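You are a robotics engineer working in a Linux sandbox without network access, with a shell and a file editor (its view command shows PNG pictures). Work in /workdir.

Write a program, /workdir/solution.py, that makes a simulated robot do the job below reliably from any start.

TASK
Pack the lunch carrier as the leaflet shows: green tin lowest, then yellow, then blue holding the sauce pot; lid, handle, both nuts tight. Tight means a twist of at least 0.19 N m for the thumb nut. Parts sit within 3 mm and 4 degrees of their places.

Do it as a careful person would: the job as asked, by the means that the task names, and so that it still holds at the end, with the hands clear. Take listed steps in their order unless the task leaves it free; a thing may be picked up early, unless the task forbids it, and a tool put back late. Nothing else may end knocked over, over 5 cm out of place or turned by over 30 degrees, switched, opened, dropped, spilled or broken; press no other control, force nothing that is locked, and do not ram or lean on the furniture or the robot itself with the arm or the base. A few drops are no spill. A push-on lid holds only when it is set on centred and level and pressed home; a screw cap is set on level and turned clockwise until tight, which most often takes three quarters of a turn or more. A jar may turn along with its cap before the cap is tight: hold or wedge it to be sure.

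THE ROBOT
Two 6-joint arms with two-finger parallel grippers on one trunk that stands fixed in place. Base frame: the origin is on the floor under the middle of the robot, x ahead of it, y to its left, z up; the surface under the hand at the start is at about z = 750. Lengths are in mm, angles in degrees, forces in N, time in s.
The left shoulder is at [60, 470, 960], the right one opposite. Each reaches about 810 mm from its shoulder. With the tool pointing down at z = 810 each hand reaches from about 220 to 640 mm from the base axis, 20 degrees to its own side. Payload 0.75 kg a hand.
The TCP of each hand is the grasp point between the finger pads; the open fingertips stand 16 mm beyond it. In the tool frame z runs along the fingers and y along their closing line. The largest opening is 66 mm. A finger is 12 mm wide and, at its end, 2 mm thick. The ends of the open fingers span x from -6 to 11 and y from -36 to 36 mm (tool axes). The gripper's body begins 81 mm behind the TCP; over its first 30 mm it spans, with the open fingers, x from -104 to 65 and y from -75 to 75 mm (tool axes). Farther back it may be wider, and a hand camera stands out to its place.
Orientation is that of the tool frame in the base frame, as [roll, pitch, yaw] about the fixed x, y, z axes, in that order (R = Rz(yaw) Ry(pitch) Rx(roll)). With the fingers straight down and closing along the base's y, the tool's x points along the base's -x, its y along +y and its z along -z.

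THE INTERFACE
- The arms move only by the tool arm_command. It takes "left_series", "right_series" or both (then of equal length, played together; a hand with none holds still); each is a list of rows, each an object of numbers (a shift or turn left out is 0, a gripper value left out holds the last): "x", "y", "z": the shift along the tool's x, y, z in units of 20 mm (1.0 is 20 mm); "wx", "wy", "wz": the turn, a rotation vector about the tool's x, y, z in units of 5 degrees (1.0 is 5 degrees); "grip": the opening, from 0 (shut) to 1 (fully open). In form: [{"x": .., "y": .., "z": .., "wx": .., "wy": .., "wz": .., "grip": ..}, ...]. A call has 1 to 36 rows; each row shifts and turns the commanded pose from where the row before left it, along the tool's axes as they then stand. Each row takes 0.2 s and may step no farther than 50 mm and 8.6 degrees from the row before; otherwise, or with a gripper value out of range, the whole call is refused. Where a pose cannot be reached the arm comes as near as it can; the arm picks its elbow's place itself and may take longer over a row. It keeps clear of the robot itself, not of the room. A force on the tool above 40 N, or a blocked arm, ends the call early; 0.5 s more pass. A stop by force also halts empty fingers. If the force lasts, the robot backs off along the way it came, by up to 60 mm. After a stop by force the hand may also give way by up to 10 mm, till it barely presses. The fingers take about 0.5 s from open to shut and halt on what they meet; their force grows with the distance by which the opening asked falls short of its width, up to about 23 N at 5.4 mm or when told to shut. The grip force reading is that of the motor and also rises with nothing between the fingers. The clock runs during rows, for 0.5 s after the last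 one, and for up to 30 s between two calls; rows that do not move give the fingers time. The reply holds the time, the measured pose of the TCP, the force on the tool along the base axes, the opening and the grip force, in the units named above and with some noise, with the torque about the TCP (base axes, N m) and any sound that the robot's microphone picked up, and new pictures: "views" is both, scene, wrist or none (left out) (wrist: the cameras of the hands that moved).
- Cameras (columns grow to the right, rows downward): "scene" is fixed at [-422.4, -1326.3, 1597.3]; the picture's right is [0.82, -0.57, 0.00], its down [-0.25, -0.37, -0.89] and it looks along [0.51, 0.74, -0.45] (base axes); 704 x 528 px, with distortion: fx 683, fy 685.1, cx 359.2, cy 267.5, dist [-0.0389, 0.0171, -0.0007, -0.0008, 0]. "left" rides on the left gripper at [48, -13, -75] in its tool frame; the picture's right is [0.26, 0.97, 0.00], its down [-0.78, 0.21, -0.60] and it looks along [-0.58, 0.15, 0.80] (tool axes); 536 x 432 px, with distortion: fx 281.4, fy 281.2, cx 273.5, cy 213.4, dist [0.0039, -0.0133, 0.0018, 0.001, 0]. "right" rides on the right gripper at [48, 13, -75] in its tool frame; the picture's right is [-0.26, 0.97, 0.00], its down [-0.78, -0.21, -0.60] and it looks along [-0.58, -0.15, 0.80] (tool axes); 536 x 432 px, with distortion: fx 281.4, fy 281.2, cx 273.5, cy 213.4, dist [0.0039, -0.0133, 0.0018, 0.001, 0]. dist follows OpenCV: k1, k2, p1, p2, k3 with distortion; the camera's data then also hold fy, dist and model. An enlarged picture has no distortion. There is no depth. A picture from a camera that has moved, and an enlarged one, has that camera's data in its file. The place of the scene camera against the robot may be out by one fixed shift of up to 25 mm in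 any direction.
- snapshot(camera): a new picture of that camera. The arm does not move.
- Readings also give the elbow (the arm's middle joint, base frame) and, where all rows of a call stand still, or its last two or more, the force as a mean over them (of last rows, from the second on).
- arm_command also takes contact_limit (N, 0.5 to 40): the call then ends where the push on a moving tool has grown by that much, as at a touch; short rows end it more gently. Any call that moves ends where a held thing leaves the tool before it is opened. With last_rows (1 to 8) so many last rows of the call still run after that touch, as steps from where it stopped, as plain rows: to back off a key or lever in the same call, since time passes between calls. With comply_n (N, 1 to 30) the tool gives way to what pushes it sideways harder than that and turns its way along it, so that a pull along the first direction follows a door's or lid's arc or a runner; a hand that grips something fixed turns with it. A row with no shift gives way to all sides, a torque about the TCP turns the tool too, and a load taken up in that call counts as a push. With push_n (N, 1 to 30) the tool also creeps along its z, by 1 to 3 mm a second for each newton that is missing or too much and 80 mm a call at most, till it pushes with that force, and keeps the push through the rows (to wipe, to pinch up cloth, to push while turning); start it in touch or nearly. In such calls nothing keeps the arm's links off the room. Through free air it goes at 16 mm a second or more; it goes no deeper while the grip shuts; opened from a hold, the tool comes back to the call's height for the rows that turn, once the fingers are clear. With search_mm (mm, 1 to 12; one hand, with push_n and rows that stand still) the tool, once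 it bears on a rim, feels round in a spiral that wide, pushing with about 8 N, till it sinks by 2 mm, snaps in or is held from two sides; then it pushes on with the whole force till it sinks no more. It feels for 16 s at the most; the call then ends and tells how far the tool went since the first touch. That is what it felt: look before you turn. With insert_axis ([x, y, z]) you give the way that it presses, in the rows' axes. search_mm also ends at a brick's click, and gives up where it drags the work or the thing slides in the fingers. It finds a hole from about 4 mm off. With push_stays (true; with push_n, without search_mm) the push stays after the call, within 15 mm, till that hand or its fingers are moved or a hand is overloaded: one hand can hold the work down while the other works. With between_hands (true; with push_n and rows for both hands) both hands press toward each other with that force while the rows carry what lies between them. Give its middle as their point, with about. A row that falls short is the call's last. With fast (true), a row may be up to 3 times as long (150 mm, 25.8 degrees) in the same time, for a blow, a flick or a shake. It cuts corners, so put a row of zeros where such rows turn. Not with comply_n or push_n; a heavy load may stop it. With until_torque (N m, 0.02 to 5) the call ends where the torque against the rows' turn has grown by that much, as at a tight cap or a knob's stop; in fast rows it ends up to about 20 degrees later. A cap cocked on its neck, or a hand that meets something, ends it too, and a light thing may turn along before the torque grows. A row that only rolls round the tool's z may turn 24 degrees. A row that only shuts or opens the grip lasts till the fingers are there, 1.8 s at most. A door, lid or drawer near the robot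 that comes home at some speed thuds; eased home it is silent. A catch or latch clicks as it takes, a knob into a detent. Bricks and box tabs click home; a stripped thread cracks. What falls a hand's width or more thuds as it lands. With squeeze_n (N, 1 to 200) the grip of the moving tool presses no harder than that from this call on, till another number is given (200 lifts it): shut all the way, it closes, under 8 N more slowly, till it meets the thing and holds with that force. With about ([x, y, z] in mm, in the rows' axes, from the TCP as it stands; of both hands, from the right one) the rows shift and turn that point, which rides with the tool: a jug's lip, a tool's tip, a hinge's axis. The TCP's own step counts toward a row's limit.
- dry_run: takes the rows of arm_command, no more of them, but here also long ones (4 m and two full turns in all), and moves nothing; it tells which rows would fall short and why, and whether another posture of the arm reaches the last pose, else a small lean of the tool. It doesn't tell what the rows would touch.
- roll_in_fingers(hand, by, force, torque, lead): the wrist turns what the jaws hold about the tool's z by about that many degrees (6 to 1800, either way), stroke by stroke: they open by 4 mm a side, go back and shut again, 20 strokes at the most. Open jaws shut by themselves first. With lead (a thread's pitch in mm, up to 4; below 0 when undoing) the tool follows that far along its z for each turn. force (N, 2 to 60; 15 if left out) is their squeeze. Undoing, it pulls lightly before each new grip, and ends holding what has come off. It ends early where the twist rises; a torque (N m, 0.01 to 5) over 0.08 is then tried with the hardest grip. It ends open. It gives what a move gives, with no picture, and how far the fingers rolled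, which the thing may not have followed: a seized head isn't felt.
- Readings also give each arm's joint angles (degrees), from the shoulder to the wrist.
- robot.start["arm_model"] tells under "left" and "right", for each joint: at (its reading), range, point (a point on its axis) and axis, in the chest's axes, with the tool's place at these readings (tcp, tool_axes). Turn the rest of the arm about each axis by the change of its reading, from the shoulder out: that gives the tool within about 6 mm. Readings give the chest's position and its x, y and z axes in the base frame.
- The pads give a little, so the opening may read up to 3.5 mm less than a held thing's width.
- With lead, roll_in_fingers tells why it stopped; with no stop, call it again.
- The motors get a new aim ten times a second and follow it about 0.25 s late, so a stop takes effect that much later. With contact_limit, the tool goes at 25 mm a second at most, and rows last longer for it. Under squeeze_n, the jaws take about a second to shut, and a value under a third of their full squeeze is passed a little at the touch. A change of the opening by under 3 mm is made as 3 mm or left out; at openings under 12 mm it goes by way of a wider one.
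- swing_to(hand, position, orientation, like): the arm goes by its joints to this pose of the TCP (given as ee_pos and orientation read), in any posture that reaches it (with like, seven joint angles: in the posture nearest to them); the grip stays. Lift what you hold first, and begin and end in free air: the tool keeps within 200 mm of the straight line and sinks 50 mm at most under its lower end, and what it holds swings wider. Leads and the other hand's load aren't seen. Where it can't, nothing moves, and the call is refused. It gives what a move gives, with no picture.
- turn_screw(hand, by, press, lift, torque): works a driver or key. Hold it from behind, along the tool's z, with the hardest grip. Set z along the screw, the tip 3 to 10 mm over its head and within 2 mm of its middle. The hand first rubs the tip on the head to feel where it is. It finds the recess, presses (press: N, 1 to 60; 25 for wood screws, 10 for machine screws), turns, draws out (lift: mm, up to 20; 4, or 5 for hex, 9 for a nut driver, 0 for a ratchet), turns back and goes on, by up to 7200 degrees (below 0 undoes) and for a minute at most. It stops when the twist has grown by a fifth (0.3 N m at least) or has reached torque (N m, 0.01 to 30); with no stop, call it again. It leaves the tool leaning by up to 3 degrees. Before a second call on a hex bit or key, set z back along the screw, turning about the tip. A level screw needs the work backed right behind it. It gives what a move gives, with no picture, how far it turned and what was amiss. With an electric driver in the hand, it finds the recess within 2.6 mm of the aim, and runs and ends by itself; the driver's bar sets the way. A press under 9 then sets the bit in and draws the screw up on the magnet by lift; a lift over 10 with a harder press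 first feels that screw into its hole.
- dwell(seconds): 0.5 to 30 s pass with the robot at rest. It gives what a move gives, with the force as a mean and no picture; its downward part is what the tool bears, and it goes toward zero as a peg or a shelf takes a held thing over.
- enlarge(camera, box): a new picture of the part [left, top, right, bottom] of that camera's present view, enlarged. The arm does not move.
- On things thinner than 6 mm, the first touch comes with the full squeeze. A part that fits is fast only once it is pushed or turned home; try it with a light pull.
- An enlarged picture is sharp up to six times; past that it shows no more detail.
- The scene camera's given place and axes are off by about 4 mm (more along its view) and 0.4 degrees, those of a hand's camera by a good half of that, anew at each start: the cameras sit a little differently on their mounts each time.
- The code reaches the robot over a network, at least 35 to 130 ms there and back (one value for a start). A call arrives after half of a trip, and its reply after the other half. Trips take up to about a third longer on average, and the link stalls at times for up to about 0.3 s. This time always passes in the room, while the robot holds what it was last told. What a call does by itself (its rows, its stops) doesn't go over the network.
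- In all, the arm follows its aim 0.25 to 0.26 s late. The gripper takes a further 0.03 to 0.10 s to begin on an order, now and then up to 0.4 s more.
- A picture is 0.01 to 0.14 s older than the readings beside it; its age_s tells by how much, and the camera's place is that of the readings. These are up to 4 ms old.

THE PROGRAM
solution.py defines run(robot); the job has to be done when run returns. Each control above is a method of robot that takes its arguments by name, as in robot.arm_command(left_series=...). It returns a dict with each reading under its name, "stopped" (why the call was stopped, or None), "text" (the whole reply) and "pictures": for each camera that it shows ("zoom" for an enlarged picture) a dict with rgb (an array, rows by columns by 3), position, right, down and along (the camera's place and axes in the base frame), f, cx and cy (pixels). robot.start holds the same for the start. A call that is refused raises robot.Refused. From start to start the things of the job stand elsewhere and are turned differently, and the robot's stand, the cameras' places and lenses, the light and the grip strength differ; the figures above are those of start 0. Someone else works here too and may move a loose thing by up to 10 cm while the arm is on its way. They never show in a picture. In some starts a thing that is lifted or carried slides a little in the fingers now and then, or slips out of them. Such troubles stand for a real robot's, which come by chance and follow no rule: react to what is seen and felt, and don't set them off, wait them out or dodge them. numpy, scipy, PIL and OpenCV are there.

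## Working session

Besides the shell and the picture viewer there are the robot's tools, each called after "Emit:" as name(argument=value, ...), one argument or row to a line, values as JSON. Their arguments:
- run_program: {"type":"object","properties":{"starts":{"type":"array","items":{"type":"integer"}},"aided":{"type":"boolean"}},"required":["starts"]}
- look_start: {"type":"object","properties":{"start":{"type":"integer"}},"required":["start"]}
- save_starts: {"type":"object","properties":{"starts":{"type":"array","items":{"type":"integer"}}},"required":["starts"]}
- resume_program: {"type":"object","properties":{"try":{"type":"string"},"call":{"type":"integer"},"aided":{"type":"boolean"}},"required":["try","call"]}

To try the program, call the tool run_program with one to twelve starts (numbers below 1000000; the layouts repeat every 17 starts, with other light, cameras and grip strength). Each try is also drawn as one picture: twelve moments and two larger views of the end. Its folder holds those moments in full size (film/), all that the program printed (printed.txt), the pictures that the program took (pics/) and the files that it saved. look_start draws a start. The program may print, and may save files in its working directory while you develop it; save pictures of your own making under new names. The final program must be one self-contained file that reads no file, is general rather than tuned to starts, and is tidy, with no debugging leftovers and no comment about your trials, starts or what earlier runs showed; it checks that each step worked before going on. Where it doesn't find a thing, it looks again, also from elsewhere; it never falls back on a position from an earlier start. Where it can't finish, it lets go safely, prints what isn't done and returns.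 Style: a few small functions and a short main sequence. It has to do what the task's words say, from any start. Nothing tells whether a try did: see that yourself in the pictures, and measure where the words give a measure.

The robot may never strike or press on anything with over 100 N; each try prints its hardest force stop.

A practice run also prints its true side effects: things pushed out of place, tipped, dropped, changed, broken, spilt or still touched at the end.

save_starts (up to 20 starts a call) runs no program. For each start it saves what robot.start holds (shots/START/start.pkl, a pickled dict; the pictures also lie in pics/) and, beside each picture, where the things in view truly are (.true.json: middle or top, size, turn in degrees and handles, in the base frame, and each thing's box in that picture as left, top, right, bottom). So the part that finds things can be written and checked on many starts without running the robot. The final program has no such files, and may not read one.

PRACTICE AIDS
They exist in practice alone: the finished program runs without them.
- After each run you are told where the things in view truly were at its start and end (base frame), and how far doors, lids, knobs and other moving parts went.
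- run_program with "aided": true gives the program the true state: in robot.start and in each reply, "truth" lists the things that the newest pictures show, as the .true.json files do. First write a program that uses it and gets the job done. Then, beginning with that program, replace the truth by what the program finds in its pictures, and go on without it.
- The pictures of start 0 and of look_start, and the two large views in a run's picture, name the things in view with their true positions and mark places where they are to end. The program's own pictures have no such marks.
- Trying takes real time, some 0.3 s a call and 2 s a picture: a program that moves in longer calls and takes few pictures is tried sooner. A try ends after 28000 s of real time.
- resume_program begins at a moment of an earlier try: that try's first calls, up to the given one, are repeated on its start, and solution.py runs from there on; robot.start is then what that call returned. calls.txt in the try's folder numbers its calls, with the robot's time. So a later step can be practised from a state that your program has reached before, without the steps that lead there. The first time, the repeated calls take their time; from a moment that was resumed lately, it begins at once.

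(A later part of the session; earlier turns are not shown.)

View /workdir/tmp/events.png

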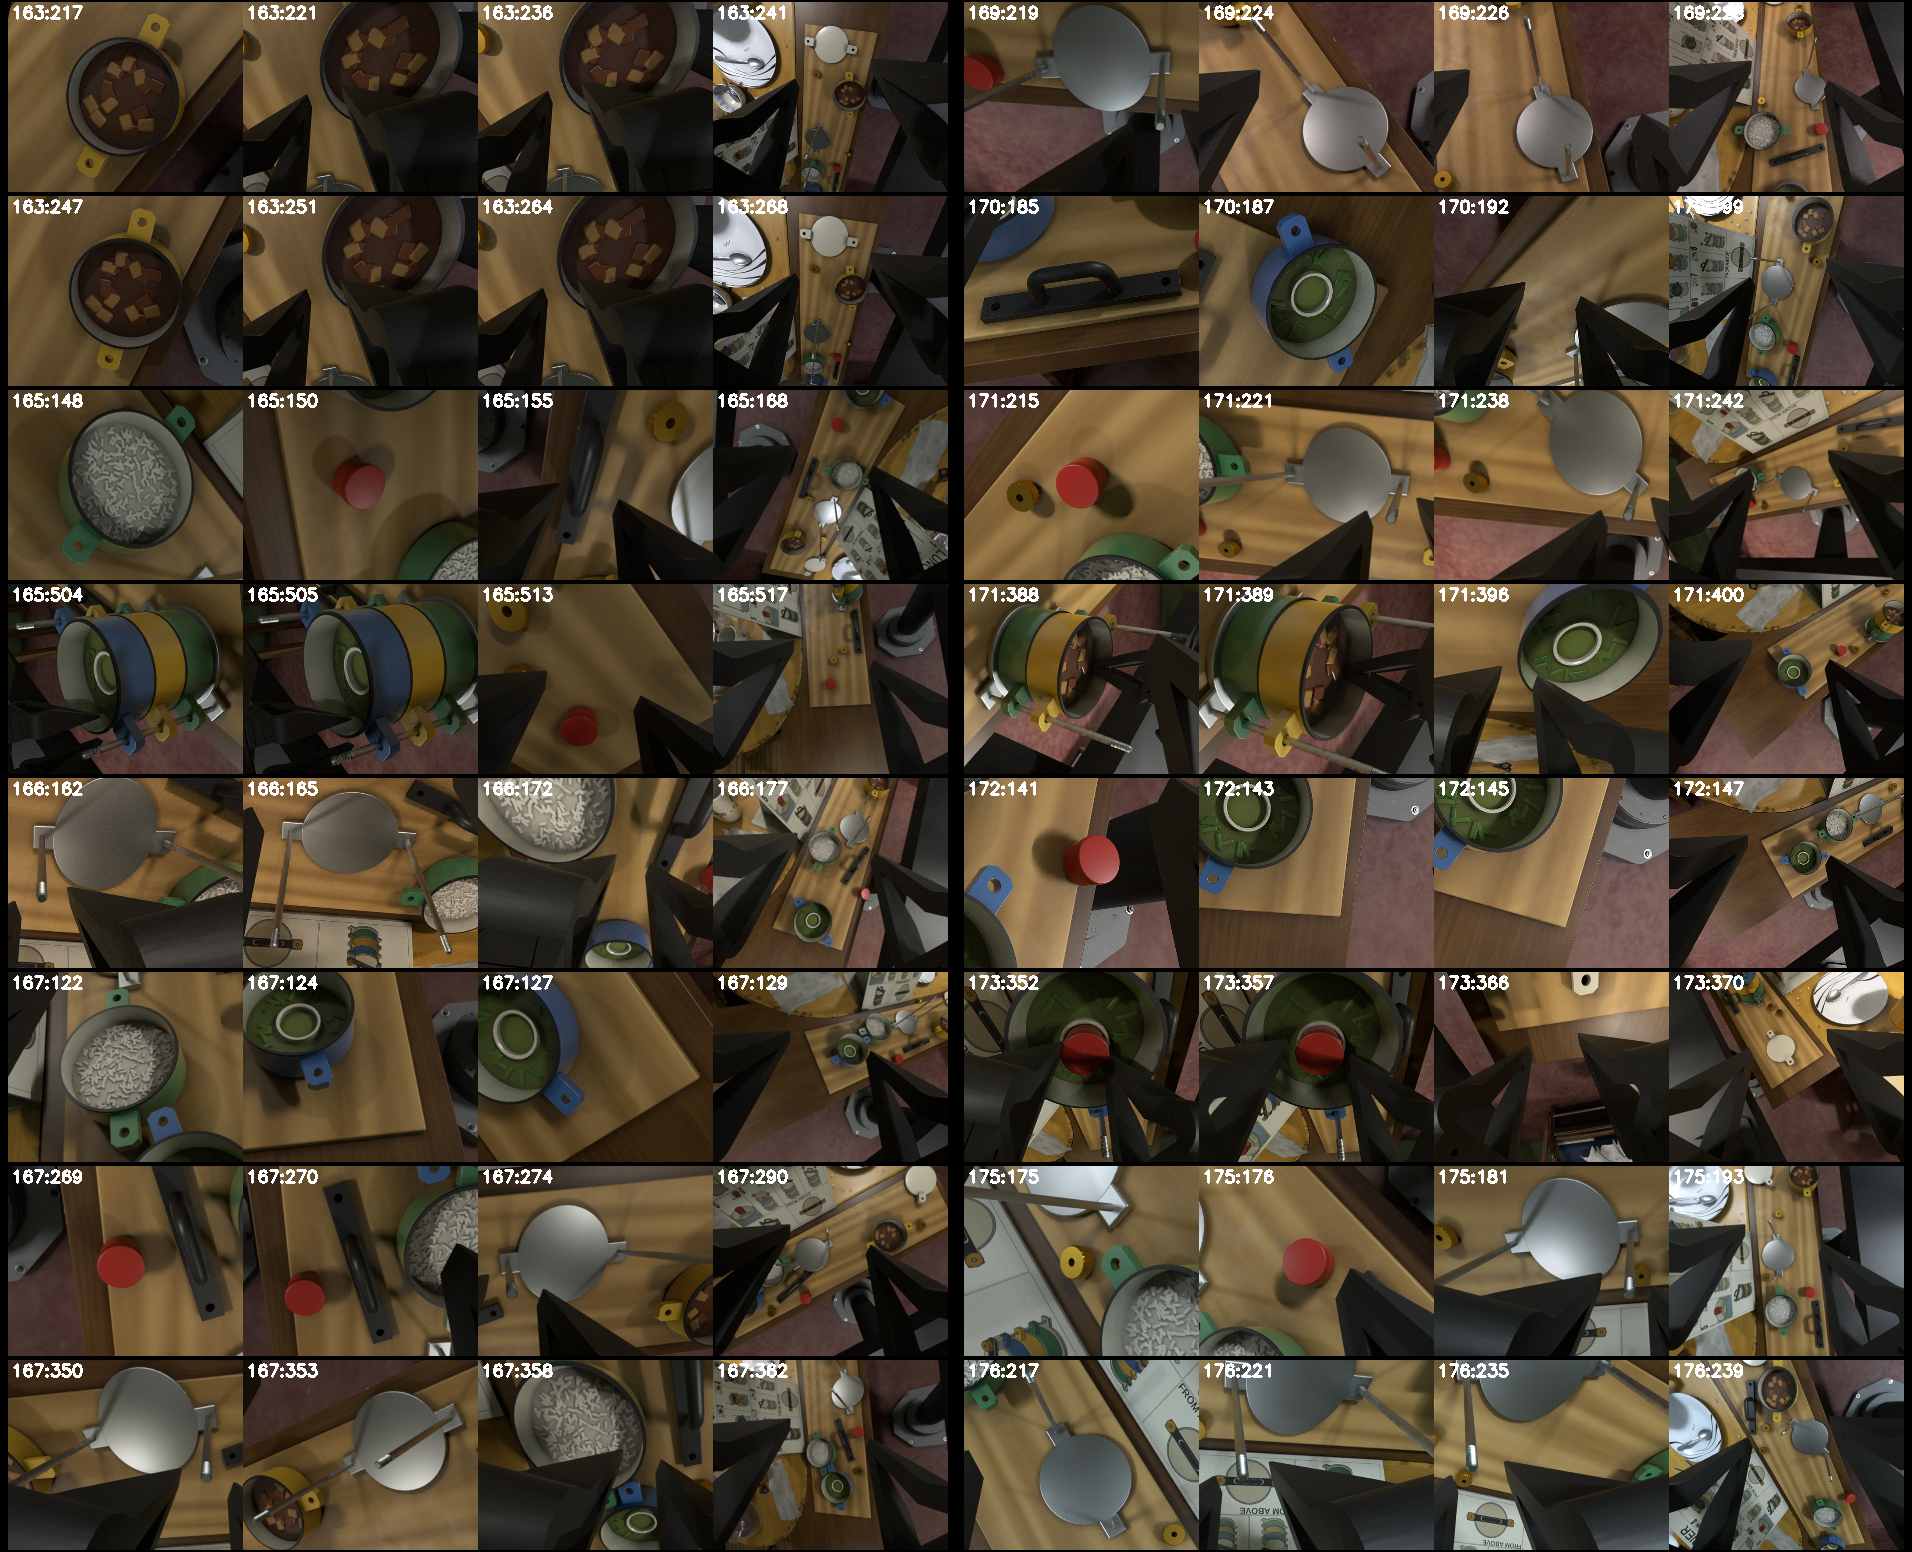

